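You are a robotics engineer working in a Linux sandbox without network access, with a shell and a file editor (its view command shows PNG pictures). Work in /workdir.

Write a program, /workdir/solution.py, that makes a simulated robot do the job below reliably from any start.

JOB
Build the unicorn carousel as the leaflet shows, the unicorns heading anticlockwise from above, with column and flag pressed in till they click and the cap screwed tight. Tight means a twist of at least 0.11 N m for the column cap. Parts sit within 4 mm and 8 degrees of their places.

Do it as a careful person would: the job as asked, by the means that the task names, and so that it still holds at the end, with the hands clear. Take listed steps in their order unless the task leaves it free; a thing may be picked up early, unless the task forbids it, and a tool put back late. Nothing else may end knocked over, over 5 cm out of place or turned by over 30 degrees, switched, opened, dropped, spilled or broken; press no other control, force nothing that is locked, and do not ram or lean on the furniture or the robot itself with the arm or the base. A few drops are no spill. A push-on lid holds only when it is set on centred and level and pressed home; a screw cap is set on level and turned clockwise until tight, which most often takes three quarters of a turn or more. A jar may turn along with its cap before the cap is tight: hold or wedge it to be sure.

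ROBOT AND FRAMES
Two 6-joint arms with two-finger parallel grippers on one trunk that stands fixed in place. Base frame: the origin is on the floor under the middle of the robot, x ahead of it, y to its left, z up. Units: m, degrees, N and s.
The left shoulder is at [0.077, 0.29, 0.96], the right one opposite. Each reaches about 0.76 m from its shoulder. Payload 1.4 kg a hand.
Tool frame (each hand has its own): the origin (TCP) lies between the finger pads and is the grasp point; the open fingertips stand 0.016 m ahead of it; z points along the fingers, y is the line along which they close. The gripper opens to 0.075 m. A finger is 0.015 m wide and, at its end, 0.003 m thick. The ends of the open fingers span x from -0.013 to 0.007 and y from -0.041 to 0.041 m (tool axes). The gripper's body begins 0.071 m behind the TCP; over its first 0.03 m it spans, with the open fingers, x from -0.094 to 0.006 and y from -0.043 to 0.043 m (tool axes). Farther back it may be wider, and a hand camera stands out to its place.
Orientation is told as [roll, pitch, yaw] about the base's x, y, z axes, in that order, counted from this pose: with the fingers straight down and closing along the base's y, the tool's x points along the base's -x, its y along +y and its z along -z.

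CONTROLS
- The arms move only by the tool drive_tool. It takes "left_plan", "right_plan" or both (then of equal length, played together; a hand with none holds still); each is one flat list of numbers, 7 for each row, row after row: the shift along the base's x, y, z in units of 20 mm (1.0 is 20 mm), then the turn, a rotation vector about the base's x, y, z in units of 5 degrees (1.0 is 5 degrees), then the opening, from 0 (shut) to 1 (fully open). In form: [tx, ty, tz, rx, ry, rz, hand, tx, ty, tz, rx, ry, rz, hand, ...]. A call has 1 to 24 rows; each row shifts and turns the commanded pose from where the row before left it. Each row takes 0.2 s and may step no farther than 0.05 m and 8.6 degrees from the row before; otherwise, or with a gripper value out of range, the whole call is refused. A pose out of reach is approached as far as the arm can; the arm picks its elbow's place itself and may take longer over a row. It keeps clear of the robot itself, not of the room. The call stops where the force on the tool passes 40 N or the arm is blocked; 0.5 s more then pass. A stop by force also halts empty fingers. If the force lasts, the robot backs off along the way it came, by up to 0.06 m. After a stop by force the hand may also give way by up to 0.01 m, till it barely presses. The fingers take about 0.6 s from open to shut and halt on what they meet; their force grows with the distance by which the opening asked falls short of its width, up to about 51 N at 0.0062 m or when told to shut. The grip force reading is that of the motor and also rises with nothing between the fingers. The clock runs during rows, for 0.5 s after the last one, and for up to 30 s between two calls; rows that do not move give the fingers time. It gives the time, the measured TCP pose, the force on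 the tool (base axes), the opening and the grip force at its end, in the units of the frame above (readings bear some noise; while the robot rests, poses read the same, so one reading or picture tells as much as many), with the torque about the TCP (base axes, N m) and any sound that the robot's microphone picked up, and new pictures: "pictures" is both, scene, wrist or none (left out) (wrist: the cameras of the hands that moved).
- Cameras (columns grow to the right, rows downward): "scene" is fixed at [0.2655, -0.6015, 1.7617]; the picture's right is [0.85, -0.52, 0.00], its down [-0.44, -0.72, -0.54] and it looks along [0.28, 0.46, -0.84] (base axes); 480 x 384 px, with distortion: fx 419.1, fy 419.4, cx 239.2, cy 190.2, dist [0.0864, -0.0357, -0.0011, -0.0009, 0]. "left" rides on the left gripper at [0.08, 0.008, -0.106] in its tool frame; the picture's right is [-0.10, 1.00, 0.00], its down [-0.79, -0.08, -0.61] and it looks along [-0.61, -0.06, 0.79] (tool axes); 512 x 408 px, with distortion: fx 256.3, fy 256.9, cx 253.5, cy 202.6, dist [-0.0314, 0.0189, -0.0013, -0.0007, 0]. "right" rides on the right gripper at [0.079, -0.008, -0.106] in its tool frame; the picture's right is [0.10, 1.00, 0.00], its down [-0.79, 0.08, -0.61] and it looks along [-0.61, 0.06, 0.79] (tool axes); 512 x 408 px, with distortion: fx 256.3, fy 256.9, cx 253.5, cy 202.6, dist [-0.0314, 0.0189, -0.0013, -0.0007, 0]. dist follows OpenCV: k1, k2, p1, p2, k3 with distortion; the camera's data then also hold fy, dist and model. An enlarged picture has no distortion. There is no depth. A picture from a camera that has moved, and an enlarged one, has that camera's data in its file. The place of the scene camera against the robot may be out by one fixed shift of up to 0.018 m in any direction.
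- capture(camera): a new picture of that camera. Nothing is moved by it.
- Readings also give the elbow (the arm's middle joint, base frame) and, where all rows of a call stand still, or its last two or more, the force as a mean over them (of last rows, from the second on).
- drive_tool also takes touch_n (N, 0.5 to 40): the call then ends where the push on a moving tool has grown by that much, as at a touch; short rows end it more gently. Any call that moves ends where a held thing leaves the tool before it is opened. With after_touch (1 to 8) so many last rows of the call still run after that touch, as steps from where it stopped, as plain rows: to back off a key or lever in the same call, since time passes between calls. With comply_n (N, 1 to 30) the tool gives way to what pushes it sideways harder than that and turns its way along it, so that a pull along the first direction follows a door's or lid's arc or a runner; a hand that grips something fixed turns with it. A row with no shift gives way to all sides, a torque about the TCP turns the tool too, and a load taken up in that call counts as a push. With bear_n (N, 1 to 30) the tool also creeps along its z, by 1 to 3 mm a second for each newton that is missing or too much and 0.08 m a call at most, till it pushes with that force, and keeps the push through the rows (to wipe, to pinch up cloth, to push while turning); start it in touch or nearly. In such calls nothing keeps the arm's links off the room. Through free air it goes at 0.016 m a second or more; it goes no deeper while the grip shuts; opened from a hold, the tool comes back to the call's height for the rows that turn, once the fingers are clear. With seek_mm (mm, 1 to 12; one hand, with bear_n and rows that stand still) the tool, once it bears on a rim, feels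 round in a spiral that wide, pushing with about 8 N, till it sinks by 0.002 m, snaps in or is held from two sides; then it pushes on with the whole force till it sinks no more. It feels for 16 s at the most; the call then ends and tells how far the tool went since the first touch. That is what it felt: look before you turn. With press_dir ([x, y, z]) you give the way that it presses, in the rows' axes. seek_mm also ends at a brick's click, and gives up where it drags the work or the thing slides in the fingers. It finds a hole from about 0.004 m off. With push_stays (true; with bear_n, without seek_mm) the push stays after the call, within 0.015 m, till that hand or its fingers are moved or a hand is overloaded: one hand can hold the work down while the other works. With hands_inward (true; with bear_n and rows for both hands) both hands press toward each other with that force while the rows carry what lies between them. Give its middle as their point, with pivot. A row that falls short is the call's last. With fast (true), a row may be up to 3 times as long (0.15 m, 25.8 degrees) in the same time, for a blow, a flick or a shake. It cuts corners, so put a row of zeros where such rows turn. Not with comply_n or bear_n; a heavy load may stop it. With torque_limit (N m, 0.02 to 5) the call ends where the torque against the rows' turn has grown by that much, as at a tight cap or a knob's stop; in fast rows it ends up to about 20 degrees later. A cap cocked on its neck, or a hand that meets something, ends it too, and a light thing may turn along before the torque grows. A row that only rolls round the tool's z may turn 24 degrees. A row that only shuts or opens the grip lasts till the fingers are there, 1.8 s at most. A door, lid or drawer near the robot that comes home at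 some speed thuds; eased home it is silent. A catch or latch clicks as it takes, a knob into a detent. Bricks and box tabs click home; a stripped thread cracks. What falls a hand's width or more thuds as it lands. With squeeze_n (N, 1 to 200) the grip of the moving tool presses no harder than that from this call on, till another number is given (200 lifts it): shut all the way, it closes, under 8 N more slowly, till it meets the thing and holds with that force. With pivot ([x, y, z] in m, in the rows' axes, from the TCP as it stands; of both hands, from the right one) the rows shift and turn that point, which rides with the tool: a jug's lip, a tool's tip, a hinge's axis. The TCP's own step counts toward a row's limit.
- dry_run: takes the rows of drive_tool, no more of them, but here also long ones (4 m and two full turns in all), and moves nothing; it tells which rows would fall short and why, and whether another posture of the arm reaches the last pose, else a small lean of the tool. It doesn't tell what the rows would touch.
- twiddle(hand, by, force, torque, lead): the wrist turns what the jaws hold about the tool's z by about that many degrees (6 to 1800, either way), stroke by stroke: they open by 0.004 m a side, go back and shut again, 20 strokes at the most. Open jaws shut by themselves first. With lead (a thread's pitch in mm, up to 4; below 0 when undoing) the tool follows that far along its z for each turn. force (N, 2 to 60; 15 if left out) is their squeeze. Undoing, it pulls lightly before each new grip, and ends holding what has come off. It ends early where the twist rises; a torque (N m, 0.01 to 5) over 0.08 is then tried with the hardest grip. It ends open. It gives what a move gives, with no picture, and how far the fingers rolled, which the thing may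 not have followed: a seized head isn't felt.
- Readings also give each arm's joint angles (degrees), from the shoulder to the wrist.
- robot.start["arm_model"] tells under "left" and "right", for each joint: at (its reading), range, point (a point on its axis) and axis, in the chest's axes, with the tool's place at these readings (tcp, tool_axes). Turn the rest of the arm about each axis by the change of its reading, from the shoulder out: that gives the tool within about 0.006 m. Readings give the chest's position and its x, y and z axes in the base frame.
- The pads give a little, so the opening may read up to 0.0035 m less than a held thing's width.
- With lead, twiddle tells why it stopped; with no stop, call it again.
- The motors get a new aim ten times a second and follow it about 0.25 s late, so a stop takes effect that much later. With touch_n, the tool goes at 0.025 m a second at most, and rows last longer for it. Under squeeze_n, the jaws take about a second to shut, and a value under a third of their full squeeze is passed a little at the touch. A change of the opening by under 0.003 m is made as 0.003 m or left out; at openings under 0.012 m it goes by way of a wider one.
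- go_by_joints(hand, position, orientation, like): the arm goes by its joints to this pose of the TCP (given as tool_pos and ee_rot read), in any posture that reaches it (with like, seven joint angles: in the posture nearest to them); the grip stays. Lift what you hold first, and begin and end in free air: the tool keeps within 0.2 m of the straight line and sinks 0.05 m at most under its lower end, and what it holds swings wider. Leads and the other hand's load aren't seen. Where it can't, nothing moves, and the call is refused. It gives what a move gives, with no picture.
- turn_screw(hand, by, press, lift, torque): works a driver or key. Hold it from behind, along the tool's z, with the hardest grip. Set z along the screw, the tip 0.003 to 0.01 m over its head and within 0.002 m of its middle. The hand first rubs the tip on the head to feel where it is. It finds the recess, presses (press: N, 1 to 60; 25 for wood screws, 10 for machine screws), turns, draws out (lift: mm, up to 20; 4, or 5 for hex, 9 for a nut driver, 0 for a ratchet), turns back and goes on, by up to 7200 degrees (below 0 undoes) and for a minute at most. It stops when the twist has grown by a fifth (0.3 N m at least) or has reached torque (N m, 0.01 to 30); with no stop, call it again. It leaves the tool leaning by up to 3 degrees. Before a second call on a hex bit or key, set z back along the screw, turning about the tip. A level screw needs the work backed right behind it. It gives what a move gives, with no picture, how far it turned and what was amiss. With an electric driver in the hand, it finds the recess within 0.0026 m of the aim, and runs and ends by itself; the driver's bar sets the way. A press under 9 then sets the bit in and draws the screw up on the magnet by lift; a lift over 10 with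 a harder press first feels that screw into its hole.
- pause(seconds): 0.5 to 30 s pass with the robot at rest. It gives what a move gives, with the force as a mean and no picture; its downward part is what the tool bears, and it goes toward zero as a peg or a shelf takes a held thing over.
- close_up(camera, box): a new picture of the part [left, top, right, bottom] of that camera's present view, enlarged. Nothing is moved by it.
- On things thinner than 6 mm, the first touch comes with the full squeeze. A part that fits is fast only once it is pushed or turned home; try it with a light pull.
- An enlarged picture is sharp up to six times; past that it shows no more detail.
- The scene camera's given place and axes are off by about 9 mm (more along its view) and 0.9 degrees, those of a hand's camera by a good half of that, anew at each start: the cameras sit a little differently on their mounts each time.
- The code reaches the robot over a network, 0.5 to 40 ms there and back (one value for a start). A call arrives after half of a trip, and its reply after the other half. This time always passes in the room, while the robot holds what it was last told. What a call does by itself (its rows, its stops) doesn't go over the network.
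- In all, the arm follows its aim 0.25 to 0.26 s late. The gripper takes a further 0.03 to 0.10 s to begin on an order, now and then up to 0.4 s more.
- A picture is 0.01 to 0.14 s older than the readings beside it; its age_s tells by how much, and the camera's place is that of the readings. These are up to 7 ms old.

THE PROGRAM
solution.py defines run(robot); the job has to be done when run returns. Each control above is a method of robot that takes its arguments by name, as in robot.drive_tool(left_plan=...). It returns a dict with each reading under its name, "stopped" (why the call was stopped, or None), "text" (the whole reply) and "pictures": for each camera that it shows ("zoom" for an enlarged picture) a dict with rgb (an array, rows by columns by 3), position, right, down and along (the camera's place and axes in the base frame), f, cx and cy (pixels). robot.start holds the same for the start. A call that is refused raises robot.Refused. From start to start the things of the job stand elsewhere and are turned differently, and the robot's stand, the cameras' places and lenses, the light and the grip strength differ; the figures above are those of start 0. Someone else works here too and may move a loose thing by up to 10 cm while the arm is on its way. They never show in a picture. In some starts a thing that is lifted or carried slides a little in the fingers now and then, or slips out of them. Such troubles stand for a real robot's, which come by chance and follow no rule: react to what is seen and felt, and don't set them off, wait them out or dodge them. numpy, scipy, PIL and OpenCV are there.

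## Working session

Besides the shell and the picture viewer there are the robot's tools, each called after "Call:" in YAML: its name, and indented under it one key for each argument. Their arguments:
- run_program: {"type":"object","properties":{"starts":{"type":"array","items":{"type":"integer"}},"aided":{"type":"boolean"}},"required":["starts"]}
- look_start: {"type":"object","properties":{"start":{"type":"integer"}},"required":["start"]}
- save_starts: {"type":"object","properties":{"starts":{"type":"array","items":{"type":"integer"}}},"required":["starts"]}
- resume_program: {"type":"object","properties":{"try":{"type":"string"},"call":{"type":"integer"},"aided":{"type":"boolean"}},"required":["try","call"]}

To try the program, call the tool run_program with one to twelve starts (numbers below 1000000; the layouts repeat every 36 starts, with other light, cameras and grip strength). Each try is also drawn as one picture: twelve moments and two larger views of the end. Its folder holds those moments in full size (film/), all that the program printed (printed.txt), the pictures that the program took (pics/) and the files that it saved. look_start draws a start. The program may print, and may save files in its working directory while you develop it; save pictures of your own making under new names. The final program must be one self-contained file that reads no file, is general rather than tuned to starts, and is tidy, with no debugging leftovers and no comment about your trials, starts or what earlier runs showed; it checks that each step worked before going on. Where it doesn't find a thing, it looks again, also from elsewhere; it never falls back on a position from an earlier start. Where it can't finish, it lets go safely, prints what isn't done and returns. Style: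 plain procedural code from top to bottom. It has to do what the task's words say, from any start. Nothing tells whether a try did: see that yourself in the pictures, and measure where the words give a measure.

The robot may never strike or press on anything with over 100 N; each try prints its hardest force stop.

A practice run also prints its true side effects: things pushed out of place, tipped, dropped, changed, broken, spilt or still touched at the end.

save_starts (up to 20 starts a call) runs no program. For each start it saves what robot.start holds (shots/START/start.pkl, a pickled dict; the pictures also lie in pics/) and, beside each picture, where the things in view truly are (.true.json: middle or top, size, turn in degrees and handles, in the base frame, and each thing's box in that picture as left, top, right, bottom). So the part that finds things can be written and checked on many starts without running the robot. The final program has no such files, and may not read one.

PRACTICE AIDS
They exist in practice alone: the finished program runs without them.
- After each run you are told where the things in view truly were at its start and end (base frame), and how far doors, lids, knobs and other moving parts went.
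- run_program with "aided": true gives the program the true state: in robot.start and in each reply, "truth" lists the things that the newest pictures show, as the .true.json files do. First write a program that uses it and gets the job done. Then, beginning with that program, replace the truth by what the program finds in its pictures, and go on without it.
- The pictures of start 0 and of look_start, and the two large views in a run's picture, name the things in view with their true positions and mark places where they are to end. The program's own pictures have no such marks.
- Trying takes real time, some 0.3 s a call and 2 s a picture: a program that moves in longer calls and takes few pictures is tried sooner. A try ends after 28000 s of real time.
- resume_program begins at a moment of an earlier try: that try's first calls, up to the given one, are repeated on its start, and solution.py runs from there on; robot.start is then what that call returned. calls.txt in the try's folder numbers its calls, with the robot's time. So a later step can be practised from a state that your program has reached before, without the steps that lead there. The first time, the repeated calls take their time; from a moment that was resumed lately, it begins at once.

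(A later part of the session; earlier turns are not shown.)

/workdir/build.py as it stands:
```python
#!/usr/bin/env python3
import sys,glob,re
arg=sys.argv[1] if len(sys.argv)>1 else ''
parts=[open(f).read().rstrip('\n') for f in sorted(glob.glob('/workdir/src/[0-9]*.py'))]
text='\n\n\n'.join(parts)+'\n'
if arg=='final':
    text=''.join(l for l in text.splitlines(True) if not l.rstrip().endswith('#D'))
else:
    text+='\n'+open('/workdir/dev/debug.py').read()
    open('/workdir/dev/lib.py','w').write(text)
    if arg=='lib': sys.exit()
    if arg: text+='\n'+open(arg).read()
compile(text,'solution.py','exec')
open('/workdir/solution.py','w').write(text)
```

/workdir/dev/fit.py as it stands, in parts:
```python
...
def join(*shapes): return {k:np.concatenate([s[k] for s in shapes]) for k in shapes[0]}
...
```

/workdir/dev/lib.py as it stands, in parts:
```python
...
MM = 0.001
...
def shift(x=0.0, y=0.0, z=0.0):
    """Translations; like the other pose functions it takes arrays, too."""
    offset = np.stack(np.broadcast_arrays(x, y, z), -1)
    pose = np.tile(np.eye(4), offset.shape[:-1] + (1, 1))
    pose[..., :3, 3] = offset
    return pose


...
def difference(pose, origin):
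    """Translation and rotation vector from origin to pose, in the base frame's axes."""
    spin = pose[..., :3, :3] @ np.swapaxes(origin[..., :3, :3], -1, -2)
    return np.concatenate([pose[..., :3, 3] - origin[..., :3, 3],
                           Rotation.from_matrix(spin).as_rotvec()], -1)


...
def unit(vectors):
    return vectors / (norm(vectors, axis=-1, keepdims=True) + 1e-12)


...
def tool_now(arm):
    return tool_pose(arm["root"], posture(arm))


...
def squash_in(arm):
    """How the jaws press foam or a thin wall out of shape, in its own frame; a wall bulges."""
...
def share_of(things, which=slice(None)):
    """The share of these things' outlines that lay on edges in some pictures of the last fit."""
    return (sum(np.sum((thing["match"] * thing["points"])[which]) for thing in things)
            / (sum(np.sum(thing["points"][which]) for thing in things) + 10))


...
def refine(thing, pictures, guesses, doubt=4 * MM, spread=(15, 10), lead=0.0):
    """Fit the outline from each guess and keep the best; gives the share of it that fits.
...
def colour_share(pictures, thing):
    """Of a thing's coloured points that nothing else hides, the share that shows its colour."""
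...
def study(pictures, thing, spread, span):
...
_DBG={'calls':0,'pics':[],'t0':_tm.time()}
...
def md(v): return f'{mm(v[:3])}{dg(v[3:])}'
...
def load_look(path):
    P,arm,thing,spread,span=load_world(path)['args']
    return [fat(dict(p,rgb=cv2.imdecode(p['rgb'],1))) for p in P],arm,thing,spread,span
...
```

```bash
cd /workdir; cat dev/u1.py; R=0.06 ./py u1.py 0.9 072_start38:271,327,334
```

```text
import sys,os
from lib import *
from lib import _DBG
import lib
_DBG['draw']=0;_DBG['looks']=0;lib.say=print
ims=[]
for a in sys.argv[2:]:
    r,ns=a.split(':')
    for n in ns.split(','):
        P,arm,thing,spread,span=load_look(f'/workdir/runs/{r}/looks/{int(n):04d}.pkl')
        for p in P: p['loads']=[thing]
        thing['squash']=squash_in(arm) if arm['held'] else np.eye(4);study(P,thing,spread,span);study(P,thing,spread,span)
        for p in P:
            c=pixels(p,mouth_of(thing));s=p['f']/norm(mouth_of(thing)-p['pose'][:3,3])*float(os.environ.get("R",".045"));z=250/s
            H,W=p['rgb'].shape[:2]
            for draw in (0,1):
                im=overlay(p,[thing]+riders(things_of('deck')[0],'pole') if draw else [],z)
                cx,cy=(W-c[0])*z,(H-c[1])*z
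                im=cv2.getRectSubPix(im,(480,440),(float(cx),float(cy-40)))
                cv2.putText(im,f'{r[4:]} {n}',(4,16),0,.5,(255,255,0),1)
                ims.append(im)
grid(ims,4,float(sys.argv[1]))
  axle 0.87 0.88 [205 389] base [ 0.  -0.1 -0.6][ 0.18  0.19 -0.01] cam [ 0.3  0.3 -1.9][-0.08  0.    0.16] deck [-0.49 -0.12]
look column [0.77 0.65] [96 98] [0.1 0.2 0.2][ 0.04 -0.03  0.07]
  axle 0.87 0.87 [205 389] base [ 0.  -0.  -0.6][ 0.17  0.18 -0.  ] cam [-0.4 -0.4  0.1][-0.01 -0.08 -0.09] deck [-0.55 -0.15]
look column [0.76 0.65] [96 98] [-0.  0.  0.][-0.05  0.04  0.16]
  axle 0.88 0.89 [205 398] base [-0.2 -0.4  0.3][ 0.12  0.2  -0.  ] cam [ 0.2  0.  -1. ][-0.02  0.    0.08] deck [-0.21 -0.18]
look column [0.69 0.62] [98 96] [ 0.3 -0.2 -0. ][-0.11 -0.07 -0.06]
  axle 0.88 0.88 [204 398] base [-0.  -0.1  0.3][ 0.07  0.19 -0.  ] cam [-0.3 -0.5  0.2][ 0.04 -0.06 -0.08] deck [-0.22 -0.2 ]
look column [0.7  0.62] [98 96] [-0. -0.  0.][-0.07  0.03 -0.06]
  axle 0.90 0.90 [200 393] base [ 0.2 -0.  -0.4][ 0.03  0.16 -0.  ] cam [ 0.4 -0.2 -1.5][-0.03  0.    0.04] deck [-0.11 -0.21]
look column [0.37 0.75] [104  91] [ 0.9 -1.3 -4.4][0.58 0.54 0.31]
  axle 0.90 0.89 [199 391] base [ 0.  -0.  -0.4][ 0.03  0.16 -0.  ] cam [-0.   0.  -0.5][-0.03 -0.05  0.03] deck [-0.12 -0.22]
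look column [0.46 0.71] [107  78] [ 0.3 -0.1 -0.6][0.01 0.01 0.09]
```

View /tmp/a.png

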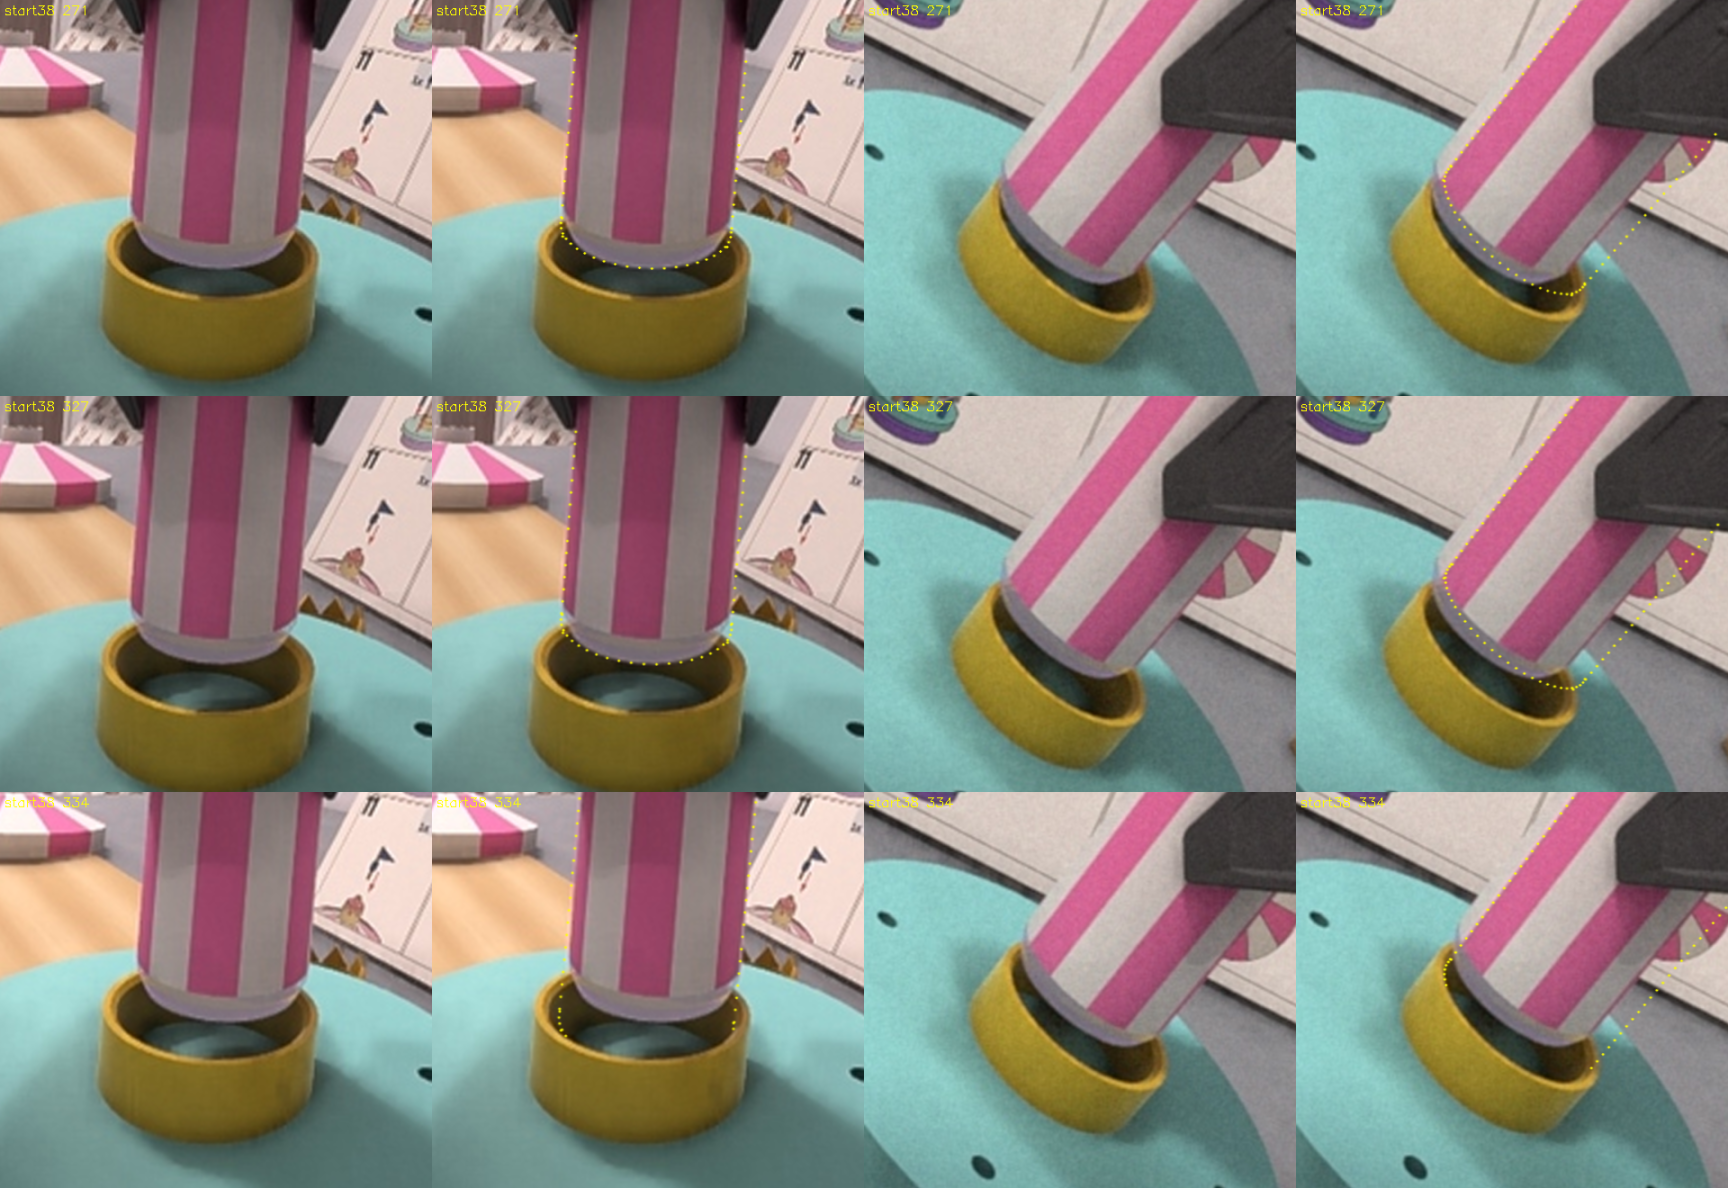

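```bash
cd /workdir; sed -n 60,305p src/60_vision.py
```

```text
        for planes in shape["blocks"]:
            rate = way @ planes[:, :3].T + 1e-12
            t = (planes[:, 3] - 0.2 * MM - points @ planes[:, :3].T) / rate
            hidden |= np.where(rate < 0, t, 0).max(1) < np.where(rate > 0, t, 1).min(1)
    return hidden


def hidden_by_balls(spheres, points, eye):
    way, centres = points - eye, spheres[:, :3] - eye
    length, dots = np.sum(way ** 2, axis=-1)[..., None], way @ centres.T
    t = np.clip(dots / length, 0, 1)
    return (np.sum(centres ** 2, axis=1) - 2 * t * dots + t * t * length
            < spheres[:, 3] ** 2).any(-1)


def hidden_by_solids(things, points, eyes):
    """A rough test for many eyes at once; gives a row for each eye."""
    hidden = np.zeros((len(eyes), len(points)), bool)
    for thing in things:
        back = inv(thing["pose"])
        origins = carry(back, eyes)[:, None]
        way = carry(back, points) - origins + 1e-9
        for solid in thing["shape"]["solids"]:
            start, half = origins - solid[:3], solid[3:6] + solid[6] * np.array([1, 1, 0])
            low, high = (-half - start) / way, (half - start) / way
            enter = np.minimum(low, high).max(-1).clip(0)
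            leave = np.maximum(low, high).min(-1).clip(None, 0.98)
            hit = enter < leave
            if solid[6]:
                t = -np.sum(start[..., :2] * way[..., :2], -1) / np.sum(way[..., :2] ** 2, -1)
                nearest = start + np.clip(t, enter, leave)[..., None] * way
                hit &= norm(nearest[..., :2], axis=-1) < solid[6]
            hidden |= hit
    return hidden


def hidden_by_things(things, points, eye):
    hidden = np.zeros(len(points), bool)
    for thing in things:
        bound = np.r_[middle_of(thing), thing["shape"]["radius"]][None]
        near = hidden_by_balls(bound, points, eye) & ~hidden
        if near.any():
            back = inv(thing["pose"] @ thing.get("squash", np.eye(4)))
            hidden[near] = hidden_by_shape(thing["shape"], carry(back, points[near]),
                                           carry(back, eye))
    return hidden


def outline(shape, eye, gap):
    """Points and tangents of the edges that the shape shows to the eye, in its own frame."""
    rows = []
    for cx, cy, r, z, out, up in shape["rims"]:
        count = int(np.clip(2 * np.pi * r / gap, 12, 120))
        c, s = [f(np.arange(count) * 2 * np.pi / count) for f in (np.cos, np.sin)]
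        rows.append(np.c_[cx + r * c, cy + r * s, z + 0 * c, -s, c, 0 * c,
                          out * c, out * s, up + 0 * c])
    lines = [np.r_[ends, 0, 0, 0] for ends in shape["lines"]]
    for cx, cy, r0, z0, r1, z1 in shape["faces"]:
        if z1 - z0 > 2 * MM:
            slope = (r1 - r0) / (z1 - z0)
            cosine = (r0 + slope * (eye[2] - z0)) / (np.hypot(eye[0] - cx, eye[1] - cy) + 1e-9)
            for sign in (1, -1) if abs(cosine) < 0.95 else ():
                angle = bearing(eye - [cx, cy, 0]) + sign * np.arccos(cosine)
                c, s = np.cos(angle), np.sin(angle)
                lines.append(np.array([cx + r0 * c, cy + r0 * s, z0,
                                       cx + r1 * c, cy + r1 * s, z1, c, s, -slope]))
    for row in lines:
        way = row[3:6] - row[:3]
        count = int(np.clip(norm(way) / gap, 1, 60))
        points = row[:3] + way * (np.arange(count)[:, None] + 0.5) / count
        rows.append(np.c_[points, np.tile(np.r_[unit(way), row[6:]], (count, 1))])
    rows = np.concatenate(rows)
    rows = rows[~hidden_by_shape(shape, rows[:, :3] + 0.25 * MM * rows[:, 6:], eye)]
    return rows[:, :3], rows[:, 3:6]


def projected(picture, thing):
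    """The points of a thing's outline: in its frame, in the picture, and their normals there."""
    squash, eye = thing.get("squash", np.eye(4)), picture["pose"][:3, 3]
    pose = thing["pose"] @ squash
    gap = 5 * norm(middle_of(thing) - eye) / picture["f"]
    local, tangents = outline(thing["shape"], carry(inv(pose), eye), gap)
    spots = pixels(picture, carry(pose, local))
    along = unit(pixels(picture, carry(pose, local + 1e-4 * tangents)) - spots)
    return carry(squash, local), spots, along @ [[0, 1], [-1, 0]]


def drawn(picture, thing):
    """Like projected(), but only what nothing else hides.

    A standing pole is also left out close to a held part, whose edges would be taken for its tip.
    """
    local, spots, normals = projected(picture, thing)
    points, eye = carry(thing["pose"], local), picture["pose"][:3, 3]
    keep = (spots > 4).all(1) & (spots < np.array(picture["rgb"].shape[1::-1]) - 5).all(1)
    keep &= ~hidden_by_balls(picture["hands"], points, eye)
    for load in picture["loads"] if thing["kind"] == "pole" and thing["placed"] else ():
        veil = moved_balls(load["pose"], load["shape"]["balls"] + [0, 0, 0, 3.5 * MM])
        keep &= ~hidden_by_balls(veil, points, eye)
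    others = [one for one in all_but(thing, thing.get("original")) if one.get("sure")]
    keep[keep] = ~hidden_by_things(others, points[keep] + 0.3 * MM * unit(eye - points[keep]), eye)
    return local[keep], spots[keep], normals[keep]


def sample(image, spots):
    return cv2.remap(image, *spots.astype(np.float32).transpose(2, 0, 1), cv2.INTER_LINEAR,
                     borderMode=cv2.BORDER_REPLICATE)


def edge_maps(picture):
    """How much there is of an edge at each pixel, for twelve directions; with a margin of SLIDE."""
    if "edges" not in picture:
        gx, gy = [cv2.Sobel(picture["smooth"], -1, *way, scale=0.125) for way in ((1, 0), (0, 1))]
        xx, xy, yy = (gx * gx).sum(2), (gx * gy).sum(2), (gy * gy).sum(2)
        maps = []
        for angle in np.arange(12) * np.pi / 12:
            c, s = float(np.cos(angle)), float(np.sin(angle))
            share = (xx * c * c + 2 * xy * c * s + yy * s * s) / (xx + yy + 25)
            maps.append(np.pad(cv2.GaussianBlur(share ** 3, (0, 0), 1.3), SLIDE))
        picture["edges"] = np.array(maps)
    return picture["edges"]


def directions(normals):
    return np.round(bearing(normals) * 12 / np.pi).astype(int) % 12


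def best_slide(picture, things, doubt):
    """The shift in pixels that lays the outlines of things, which may be off by doubt, best."""
    scale = picture["f"] / norm(middle_of(things[-1]) - picture["pose"][:3, 3])
    reach = int(np.clip(doubt * scale, 2, SLIDE))
    size, away = 2 * reach + 1, np.linspace(-1, 1, 2 * reach + 1) ** 2
    scores, maps = np.full((size, size), 1e-6, np.float32), edge_maps(picture)
    for thing in things:
        _, spots, normals = drawn(picture, thing)
        for (x, y), way in zip(np.round(spots).astype(int) + SLIDE - reach, directions(normals)):
            scores += maps[way, y:y + size, x:x + size]
    scores *= 1 - 0.12 * (away + away[:, None])
    return np.array(np.unravel_index(scores.argmax(), scores.shape))[::-1] - reach


def find_edges(picture, thing, reach, slide=0):
    """For each point of the outline, the three strongest edges across it."""
    local, spots, normals = drawn(picture, thing)
    if len(local) < 5:
        return None
    steps = np.arange(-reach - 1, reach + 1.01, 0.5)
    across = (spots + slide)[:, None] + steps[:, None] * normals[:, None]
    along = normals[:, None, ::-1] * [1, -1]
    profile = sum(sample(picture["smooth"], across + k * along) for k in (-1, 0, 1)) / 3
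    slope = cv2.GaussianBlur(norm(profile[:, 2:] - profile[:, :-2], axis=2), (5, 1), 1)
    before, here, after = slope[:, :-2], slope[:, 1:-1], slope[:, 2:]
    peaks = np.where((here > before) & (here >= after), here, 0)
    top = np.arange(len(local))[:, None], np.argsort(-peaks, axis=1)[:, :3]
    offsets = steps[2:-2] + 0.25 * (before - after) / np.minimum(before - 2 * here + after, -1e-6)
    power = peaks[top]
    found = power > np.maximum(2.5, 0.2 * power[:, :1])
    levels = np.where(found, offsets[top], 1e3) + np.sum(normals * (spots + slide), 1)[:, None]
    return {"picture": picture, "thing": thing, "local": local, "normals": normals,
            "levels": levels, "power": power * found, "slide": slide}


def misfit(cue, slide=0):
    """How far each point of the outline lies from its nearest edge, and how strong that is."""
    spots = pixels(cue["picture"], carry(cue["thing"]["pose"], cue["local"])) + slide
    errors = np.sum(cue["normals"] * spots, 1)[:, None] - cue["levels"]
    nearest = np.arange(len(errors)), abs(errors).argmin(1)
    return errors[nearest], cue["power"][nearest]


def near(subject, shifts, turns, pose=None, reference=None):
    """A belief that a thing or camera has a pose, maybe relative to another, within mm and deg."""
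    spread = np.r_[np.broadcast_to(shifts, 3) * MM, np.broadcast_to(turns, 3) * DEG]
    return subject, reference, subject["pose"].copy() if pose is None else pose, spread


def improve(cues, beliefs, scale):
    """One Gauss-Newton step on the poses that the beliefs are about; gives the information."""
    free = list({id(belief[0]): belief[0] for belief in beliefs}.values())
    slots = {id(one): slice(6 * i, 6 * i + 6) for i, one in enumerate(free)}
    rows, errors = [], []

    def add(error, blocks):
        row = np.zeros((len(error), 6 * len(free)))
        for one, block in blocks:
            if id(one) in slots:
                row[:, slots[id(one)]] = block
        rows.append(row)
        errors.append(error)

    for cue in cues:
        picture, thing, normals = cue["picture"], cue["thing"], cue["normals"]
        error, power = misfit(cue, cue["slide"])
        weight = (np.sqrt(np.minimum(power / 12, 1) * min(1, 80 / len(error)))
                  / (1 + (error / scale) ** 2))
        error = error - np.sum(normals * cue["slide"], 1)
        cue["slide"] = 0
        points = carry(thing["pose"], cue["local"])
        local = carry(inv(picture["pose"]), points)
        pull = np.c_[normals, -np.sum(normals * local[:, :2], 1) / local[:, 2]]
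        pull = pull * (weight * picture["f"] / local[:, 2])[:, None] @ picture["pose"][:3, :3].T
        add(weight * error, [(one, sign * np.c_[pull, np.cross(points - one["pose"][:3, 3], pull)])
                             for one, sign in ((thing, 1), (picture, -1))])
    for subject, reference, pose, spread in beliefs:
        expected = pose if reference is None else reference["pose"] @ pose
        own = np.kron(np.eye(2), expected[:3, :3].T) / spread[:, None]
        blocks = [(subject, own)]
        if reference is not None:
            lever = np.eye(6)
            lever[:3, 3:] = np.cross(np.eye(3), expected[:3, 3] - reference["pose"][:3, 3]).T
            blocks.append((reference, -own @ lever))
        add(own @ difference(subject["pose"], expected), blocks)
    matrix = np.concatenate(rows)
    information = matrix.T @ matrix
    step = -np.linalg.solve(information, matrix.T @ np.concatenate(errors))
    for one in free:
        one["pose"] = nudged(one["pose"], step[slots[id(one)]])
    return information


def fit(pictures, searches, beliefs):
    """Lay outlines on the pictures' edges. searches: groups of things and how far off each may be.

    Each thing's "match" then tells, for each picture, the share of its outline that fits.
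    """
    things, cues = [thing for group, _ in searches for thing in group], []
    for picture, (group, doubt) in itertools.product(pictures, searches):
        slide = best_slide(picture, group, doubt) if doubt else 0
        cues += [find_edges(picture, thing, 8, slide) for thing in group]
    for reach, scales in ((0, (5, 5, 4)), (8, (4, 3, 2)), (5, (2, 1.5, 1)), (3, (0.8, 0.8))):
        if reach:
            cues = [find_edges(picture, thing, reach) for picture in pictures for thing in things]
        for scale in scales:
            information = improve([cue for cue in cues if cue], beliefs, scale)
    for i, thing in enumerate(things):
        own = cues[i::len(things)]
        thing["match"] = np.array([np.mean(abs(misfit(cue)[0]) < 1.2) if cue else 0 for cue in own])
        thing["points"] = np.array([len(cue["local"]) if cue else 0 for cue in own])
    fitted(pictures, things, cues)  #D
    return information


def share_of(things, which=slice(None)):
    """The share of these things' outlines that lay on edges in some pictures of the last fit."""
    return (sum(np.sum((thing["match"] * thing["points"])[which]) for thing in things)
            / (sum(np.sum(thing["points"][which]) for thing in things) + 10))
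```

```bash
cd /workdir; grep -n "def coloured" -A32 src/70_search.py;  grep -n "def refine" -A62 src/70_search.py; grep -n '"column": joined' -A8 src/45_parts.py
```

```text
11:def coloured(picture, colour, lenience=0.0):
12-    if "hsv" not in picture:
13-        picture["hsv"] = cv2.split(cv2.cvtColor(picture["smooth"] / picture["arm"]["grey"],
14-                                                cv2.COLOR_RGB2HSV))
15-    hue, saturation, value = picture["hsv"]
16-    first, last, dull, vivid, dark = COLOURS[colour]
17-    return (((hue - first) % 360 <= (last - first) % 360) & (saturation >= dull - lenience)
18-            & (saturation <= vivid) & (value > dark - 2.5 * lenience))
19-
20-
21-def uncovered(picture, things, boards):
22-    """A mask of the picture that is 0 where the hands or these things are."""
23-    mask = np.ones(picture["rgb"].shape[:2], np.uint8)
24-    hands = moved_balls(inv(picture["pose"]), picture["hands"])
25-    for (x, y, z, radius) in hands[hands[:, 2] > 0.02]:
26-        spot = np.array([x, y]) / z * picture["f"] + picture["centre"]
27-        cv2.circle(mask, np.int32(spot).tolist(), int(1.1 * radius / z * picture["f"]), 0, -1)
28-    for thing in things:
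29-        for solid in thing["shape"]["solids"][thing["kind"].endswith("board") and not boards:]:
30-            points = carry(thing["pose"], corners_of(solid))
31-            if carry(inv(picture["pose"]), points)[:, 2].max() > 0.02:
32-                hull = cv2.convexHull(np.int32(pixels(picture, points).clip(-9000, 9000)))
33-                cv2.fillConvexPoly(mask, hull, 0)
34-    return cv2.erode(mask, np.ones((5, 5)))
35-
36-
37-def evidence(pictures, thing, decoys=()):
38-    """For each picture and colour of the thing: 1 where it shows, -1 where not, 0 if in doubt."""
39-    known = [one for one in all_but(thing) if one["sure"]] + list(decoys)
40-    maps = []
41-    for picture in pictures:
42-        free = uncovered(picture, known, thing["kind"] == "board")
43-        blur = max(1, MM * picture["scale"])
113:def refine(thing, pictures, guesses, doubt=4 * MM, spread=(15, 10), lead=0.0):
114-    """Fit the outline from each guess and keep the best; gives the share of it that fits.
115-
116-    The first guess has a lead over the others.
117-    """
118-    if thing["shape"].get("level"):
119-        spread = (20, 20, 1), (0.3, 0.3, 10)
120-    cameras, found = [picture["pose"] for picture in pictures], []
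121-    draw, _DBG["draw"] = _DBG.get("draw"), 0  #D
122-    for thing["pose"] in guesses:
123-        fit(pictures, [([thing], doubt)],
124-            [near(thing, *spread)] + [near(picture, 0.8, 0.15) for picture in pictures])
125-        share = share_of([thing])
126-        found.append((share + 0.4 * colour_share(pictures, thing) + lead * (not found),
127-                      thing["pose"], thing["match"], thing["points"]))
128-        for picture, camera in zip(pictures, cameras):
129-            picture["pose"] = camera
130-    _, thing["pose"], thing["match"], thing["points"] = max(found, key=lambda option: option[0])
131-    _DBG["draw"] = draw; fitted(pictures, [thing], None)  #D
132-    return share_of([thing])
133-
134-
135-def refit(thing, pictures, doubt=4 * MM, spread=(15, 10)):
136-    """Fit a thing that may have come to lean a little; a pole is also tried along its length."""
137-    shape = thing["shape"]
138-    foot = shape["corners"][carry(thing["pose"], shape["corners"])[:, 2].argmin()]
139-    share = refine(thing, pictures, tipped(thing["pose"], foot, 4, 12), doubt, spread, 0.1)
140-    if thing["kind"] != "pole":
141-        return share
142-    lowest = min(ground_gap(shape, thing["pose"]), 0) - 5 * MM
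143-    guesses = [pose for pose in thing["pose"] @ shift(z=np.r_[0:55:9, -9:-55:-9] * MM)
144-               if ground_gap(shape, pose) > lowest]
145-    return refine(thing, pictures, guesses, 2 * MM, spread, 0.03)
146-
147-
148-def ground_under(points):
149-    """The height of the table, the board or the carousel's top below each point."""
150-    heights = np.full(np.shape(points)[:-1], TABLE)
151-    for board in things_of("pole board", "unicorn board"):
152-        over = (abs(carry(inv(board["pose"]), points)[..., :2]) < [0.139, 0.134]).all(-1)
153-        heights[over] += BOARD * MM
154-    for thing in things_of("base") + [deck for deck in things_of("deck") if deck["placed"]]:
155-        solid = thing["shape"]["solids"][0]
156-        over = norm((points - thing["pose"][:3, 3])[..., :2], axis=-1) < solid[6]
157-        heights[over] = thing["pose"][2, 3] + 2 * solid[5]
158-    return heights
159-
160-
161-def ground_gap(shape, pose):
162-    """How high the lowest point of a shape is above what is under it."""
163-    corners, middle = carry(pose, shape["corners"]), carry(pose, shape["middle"])
164-    gap = (corners[:, 2] - ground_under(corners + 4 * MM * unit(middle - corners))).min()
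165-    return gap if gap > -4 * MM else corners[:, 2].min() - ground_under(middle[None])[0]
166-
167-
168-def lay_down(thing, pictures):
169-    """Move a loose thing along the line of sight till it rests on the table or on a board."""
170-    gap = ground_gap(thing["shape"], thing["pose"])
171-    flat = abs(wrapped(lean(thing["pose"]), 90 * DEG)) < 3 * DEG or thing["kind"] == "flag"
172-    if -8 * MM < gap < (5 * MM if flat else 0):
173-        sight = unit(sum(unit(picture["pose"][:3, 3] - middle_of(thing)) for picture in pictures))
174-        step = sight * sight[2] / (sight[2] ** 2 + 0.2)       # a level view tells no distance
175-        thing["pose"] = shift(-gap * step[0], -gap * step[1], -gap) @ thing["pose"]
55:    "column": joined(
56-        lathe([(0, 0), (21, 0, 0), (22.1, 3.9), (22.1, 108.8), (17.7, 121, 0), (13.5, 128, 0),
57-               (16.7, 129.6), (12.9, 130, 0), (12.9, 159), (0, 159)]),
58-        rod(22.2, 0, 115), rod(18, 115, 131), rod(13.5, 131, 159),
59-        balls((0, 0, 22), (0, 0, 105), 23), hoop(17, 5, 5), balls((0, 0, 130), (0, 0, 146), 15),
60-        painted("pink", *[circle(19, z, 8) for z in (7, 40, 73, 106)]),
61-        rests=(0, 90), yaws=(0, 180)),
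62-    "pole": joined(
63-        lathe([(0, 0), (2, 0), (3, 1, 0), (3, 123), (2, 124), (0, 124)]), rod(3, 0, 124),
```

```bash
cd /workdir; cat > dev/c1.py <<'EOF'
import sys,os,time
from lib import *
from lib import _DBG
import lib
_DBG['draw']=0;_DBG['looks']=0;lib.say=lambda *a:None
for a in sys.argv[1:]:
    r,ns=a.split(':')
    for n in ns.split(','):
        P,arm,thing,spread,span=load_look(f'/workdir/runs/{r}/looks/{int(n):04d}.pkl')
        for p in P: p['loads']=[thing]
        thing['squash']=squash_in(arm);study(P,thing,spread,span);b=thing['pose'];print(r,n,thing['kind'],thing['match'],thing['points'],colour_share(P,thing))
        way=unit(np.cross(tool_now(arm)[:3,1],b[:3,2]));way*=np.sign(way@tool_now(arm)[:3,2])
        t=time.time()
        for d in np.arange(-9,10,3):
            s=refine(thing,P,[shift(*way*d*MM)@b],0,(3,3));e=difference(thing['pose'],b)
            print('  ',d,f'{s:.2f} col {colour_share(P,thing):.2f}',thing['match'],thing['points'],f'{e[:3]@way/MM:.1f}',md(e))
        print(time.time()-t)
EOF
./build.py lib; ./py c1.py 072_start38:260,271,327
```

```text
072_start38 260 column [0.76 0.66] [99 94] 0.42259837962962965
   -9 0.49 col 0.25 [0.44 0.6 ] [108  99] -8.0 [-6.  -5.5  0.5][ 0.24  0.3  -0.54]
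   -6 0.46 col 0.33 [0.38 0.61] [104  99] -6.8 [-3.5 -6.   0.8][-0.79 -1.31 -0.95]
   -3 0.73 col 0.47 [0.85 0.68] [96 93] 0.8 [0.5 0.6 0.2][-0.01 -0.04 -1.46]
   0 0.71 col 0.47 [0.84 0.66] [96 93] 1.0 [0.7 0.7 0.2][-0.   -0.08 -1.51]
   3 0.71 col 0.48 [0.82 0.67] [96 91] 3.3 [2.1 2.6 0.4][ 0.18 -0.24 -0.95]
   6 0.71 col 0.47 [0.82 0.68] [95 91] 3.9 [2.3 3.2 0.5][ 0.47 -0.41 -0.1 ]
   9 0.59 col 0.37 [0.82 0.4 ] [100  88] 5.9 [3.2 5.  2.1][-1.01  0.85 -0.71]
0.297992467880249
072_start38 271 column [0.77 0.65] [96 98] 0.41141690340909093
   -9 0.47 col 0.27 [0.44 0.55] [118 108] -10.0 [-6.  -8.  -0.5][-0.02  0.09  0.06]
   -6 0.46 col 0.23 [0.39 0.58] [117 106] -9.7 [-5.3 -8.2 -0.5][-0.21 -0.25  0.21]
   -3 0.72 col 0.41 [0.85 0.67] [96 99] 0.1 [-0.5  0.5  0.3][-0.03  0.01  0.84]
   0 0.72 col 0.44 [0.85 0.67] [97 98] 0.3 [0.1 0.2 0.2][ 0.02 -0.02 -0.41]
   3 0.64 col 0.45 [0.86 0.47] [106  94] 3.8 [2.5 2.9 0.4][ 2.8  -1.54  0.59]
   6 0.77 col 0.39 [0.79 0.84] [105  91] 2.5 [2.1 1.5 0.6][-0.11 -0.11 -1.44]
   9 0.47 col 0.38 [0.73 0.26] [91 91] 10.5 [7.1 7.8 1.7][ 2.47 -2.88  0.01]
0.2946665287017822
072_start38 327 column [0.69 0.62] [98 96] 0.38181818181818183
   -9 0.45 col 0.26 [0.34 0.62] [106 100] -9.1 [-5.7 -7.1 -0.1][-0.17 -0.24  0.02]
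   -6 0.40 col 0.21 [0.27 0.58] [110  98] -7.8 [-4.8 -6.2  0.4][-0.12 -0.22 -0.22]
   -3 0.67 col 0.39 [0.8  0.61] [95 95] 0.1 [-0.   0.2  0.3][0.05 0.08 1.07]
   0 0.69 col 0.38 [0.83 0.63] [98 92] 0.3 [0.2 0.3 0.5][ 0.1   0.07 -1.07]
   3 0.78 col 0.41 [0.82 0.83] [104  90] 2.4 [1.9 1.6 0.7][0.04 0.   0.64]
   6 0.76 col 0.36 [0.8 0.8] [100  90] 2.9 [1.9 2.1 0.8][ 0.17 -0.01 -1.19]
   9 0.55 col 0.36 [0.48 0.7 ] [98 87] 5.3 [4.1 3.5 2. ][-1.57  0.06 -1.11]
0.298229455947876
```

```bash
cd /workdir; cat > dev/c2.py <<'EOF'
import sys,os,time,glob,re
from lib import *
from lib import _DBG
import lib
_DBG['draw']=0;_DBG['looks']=0;lib.say=lambda *a:None
Y_={}
for d in sorted(glob.glob('/workdir/runs/07[12]_*')):
    L=open(d+'/log.txt').read()
    ns=[int(x) for x in re.findall(r'\[(\d+)\|\d+\] look column',L)];out=[]
    for n in ns[:14]:
        f=f'{d}/looks/{n:04d}.pkl'
        if not os.path.exists(f): continue
        P,arm,thing,spread,span=load_look(f)
        if isinstance(spread,str) or not arm['held']: continue
        for p in P: p['loads']=[thing]
        thing['squash']=squash_in(arm);study(P,thing,spread,span);b=thing['pose'];s0=share_of([thing])
        way=unit(np.cross(tool_now(arm)[:3,1],b[:3,2]));way*=np.sign(way@tool_now(arm)[:3,2])
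        s=refine(thing,P,shift(*np.outer(way,[0,-3,3,-5,5])*MM)@b,0,(2,2),0.02);e=difference(thing['pose'],b)
        loc=inv(tool_now(arm))@thing['pose'];t=-loc[:3,3]@loc[:3,2];y=(loc[:3,3]+t*loc[:3,2])[1]
        out.append(f'{n}:{s0:.2f}>{s:.2f} {e[:3]@way/MM:.1f} z{e[2]/MM:.1f} y{y/MM:.1f}')
    print(d[-11:],' | '.join(out))
EOF
./py c2.py
```

```text
071_start38 260:0.66>0.75 -0.2 z0.6 y0.0 | 266:0.72>0.74 -0.8 z-0.1 y0.1 | 269:0.72>0.75 1.4 z-0.1 y0.1 | 272:0.76>0.79 -0.3 z-1.0 y0.0 | 276:0.72>0.73 -0.4 z-0.3 y0.1 | 280:0.71>0.72 -0.2 z0.2 y0.1
071_start46 223:0.59>0.72 3.7 z0.2 y-0.9 | 228:0.53>0.64 2.8 z0.0 y-1.0 | 231:0.53>0.66 2.5 z0.0 y-1.5 | 234:0.53>0.67 2.8 z0.1 y-1.3 | 237:0.56>0.63 2.4 z0.0 y-1.5 | 240:0.56>0.66 3.8 z0.2 y-1.1 | 243:0.54>0.64 2.9 z0.1 y-1.0 | 247:0.52>0.64 3.7 z0.4 y-0.8 | 250:0.54>0.63 3.7 z0.3 y-0.8 | 257:0.52>0.63 3.7 z0.2 y-0.8 | 260:0.56>0.65 4.0 z0.3 y-0.9 | 263:0.54>0.65 2.8 z0.1 y-1.2 | 266:0.55>0.60 -0.2 z-0.1 y-1.4 | 270:0.49>0.54 2.9 z0.7 y1.0
071_start47 331:0.60>0.66 -0.5 z-2.0 y0.3 | 339:0.58>0.67 -0.3 z-0.5 y0.1 | 342:0.60>0.65 -0.3 z-0.4 y0.2 | 345:0.57>0.65 -0.4 z-0.3 y0.1 | 348:0.57>0.64 -0.2 z-0.6 y0.4 | 352:0.50>0.55 -0.6 z-0.4 y0.4
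071_start50 298:0.68>0.71 -0.6 z-0.9 y-0.4 | 305:0.64>0.77 0.3 z0.6 y-1.2 | 310:0.69>0.70 0.4 z-0.5 y-1.1 | 313:0.70>0.68 -0.2 z-0.5 y-0.5 | 317:0.73>0.74 0.8 z-0.8 y-1.2 | 321:0.66>0.73 0.1 z-0.7 y-1.1
071_start51 248:0.44>0.53 -0.2 z-1.0 y0.6 | 254:0.49>0.54 2.8 z-0.9 y-0.8 | 261:0.49>0.51 0.1 z-0.9 y0.2 | 264:0.49>0.55 -0.0 z-0.8 y0.3 | 267:0.52>0.54 -0.1 z-0.2 y1.8 | 271:0.57>0.56 -0.1 z-0.3 y0.7
071_start54 
072_start38 260:0.67>0.71 1.0 z0.3 y-0.0 | 268:0.64>0.77 2.5 z0.7 y-0.6 | 271:0.68>0.75 2.9 z0.5 y-0.7 | 274:0.67>0.75 2.6 z0.6 y-0.5 | 277:0.66>0.73 3.1 z0.7 y-0.5 | 280:0.62>0.74 2.7 z0.7 y-0.4 | 283:0.67>0.75 2.9 z0.6 y-0.6 | 286:0.68>0.74 2.6 z0.6 y-0.4 | 289:0.66>0.76 2.7 z0.7 y-0.5 | 295:0.64>0.76 2.9 z0.7 y-0.4 | 298:0.68>0.75 3.0 z0.7 y-0.4 | 301:0.68>0.76 3.0 z0.7 y-0.4 | 304:0.68>0.73 4.1 z1.2 y-0.1 | 312:0.62>0.74 2.7 z0.8 y-0.4
072_start40 318:0.36>0.37 -2.0 z-0.4 y-2.0 | 325:0.36>0.39 -0.5 z0.2 y-2.4 | 328:0.38>0.42 3.9 z0.7 y-1.2 | 331:0.39>0.38 -0.0 z-1.5 y-2.5 | 335:0.43>0.44 0.3 z-0.7 y-2.9
072_start45 288:0.47>0.56 1.8 z0.0 y1.3 | 294:0.46>0.62 -0.3 z-0.3 y1.5 | 299:0.50>0.61 -0.4 z-0.0 y1.5 | 303:0.43>0.61 -0.4 z0.2 y1.2 | 307:0.38>0.57 -0.3 z-0.1 y0.9 | 310:0.45>0.63 -0.6 z-0.3 y1.4 | 313:0.51>0.52 0.2 z-0.3 y-0.6 | 318:0.46>0.53 0.4 z-0.3 y-0.5 | 321:0.53>0.53 0.3 z-0.1 y-0.7 | 325:0.58>0.64 -0.2 z-0.4 y0.6
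072_start46 234:0.45>0.65 1.3 z-0.2 y-0.6 | 242:0.64>0.62 -1.0 z-0.6 y-0.7 | 249:0.65>0.64 -0.9 z-0.6 y-0.6 | 252:0.66>0.70 -0.5 z-0.5 y-0.2 | 256:0.39>0.41 -0.2 z-0.5 y5.1 | 260:0.29>0.37 -1.5 z-0.2 y-0.8 | 299:0.64>0.69 -2.2 z0.1 y0.6 | 306:0.62>0.69 -0.8 z-0.6 y-0.9 | 309:0.65>0.73 0.3 z0.0 y-1.0 | 312:0.69>0.72 -0.1 z0.1 y0.9 | 316:0.55>0.65 0.0 z0.5 y-0.5
072_start51 257:0.36>0.49 0.2 z-1.1 y-0.1 | 265:0.53>0.56 0.3 z-0.7 y-0.4 | 268:0.55>0.61 0.1 z-0.6 y-0.2 | 271:0.53>0.58 0.3 z-0.5 y-0.8 | 275:0.58>0.59 0.2 z-0.1 y0.1
072_start54 299:0.59>0.63 0.3 z-0.3 y-0.0 | 307:0.57>0.62 0.6 z-0.4 y0.1 | 310:0.56>0.66 -0.8 z-0.0 y-0.2 | 314:0.55>0.57 -3.7 z-0.9 y1.3
```

```bash
cd /workdir; R=0.075 ./py u1.py 0.85 072_start40:325 072_start45:303 072_start46:256 071_start46:231 | grep look
```

```text
look column [0.32 0.55] [220  77] [-0.1  0.4 -0.1][0.22 0.15 0.12]
look column [0.26 0.56] [219  77] [-0.   1.2  0.1][ 0.4  -0.25  0.02]
look column [0.43 0.49] [111  86] [-0.8  0.5  0.4][-0.02 -0.18  0.19]
look column [0.53 0.54] [109  85] [0.  0.6 0. ][ 0.31 -0.04  0.09]
look column [0.61 0.17] [105  89] [-5.4 -0.3  1.4][0.74 0.05 0.05]
look column [0.63 0.16] [99 89] [-0.9 -1.2 -0.7][ 0.53 -0.34  0.09]
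look column [0.56 0.54] [133 115] [-0.  -0.4 -0. ][-0.72  0.38 -0.  ]
look column [0.55 0.55] [130 115] [-0.1 -0.  -0. ][-0.07  0.15 -0.03]
```

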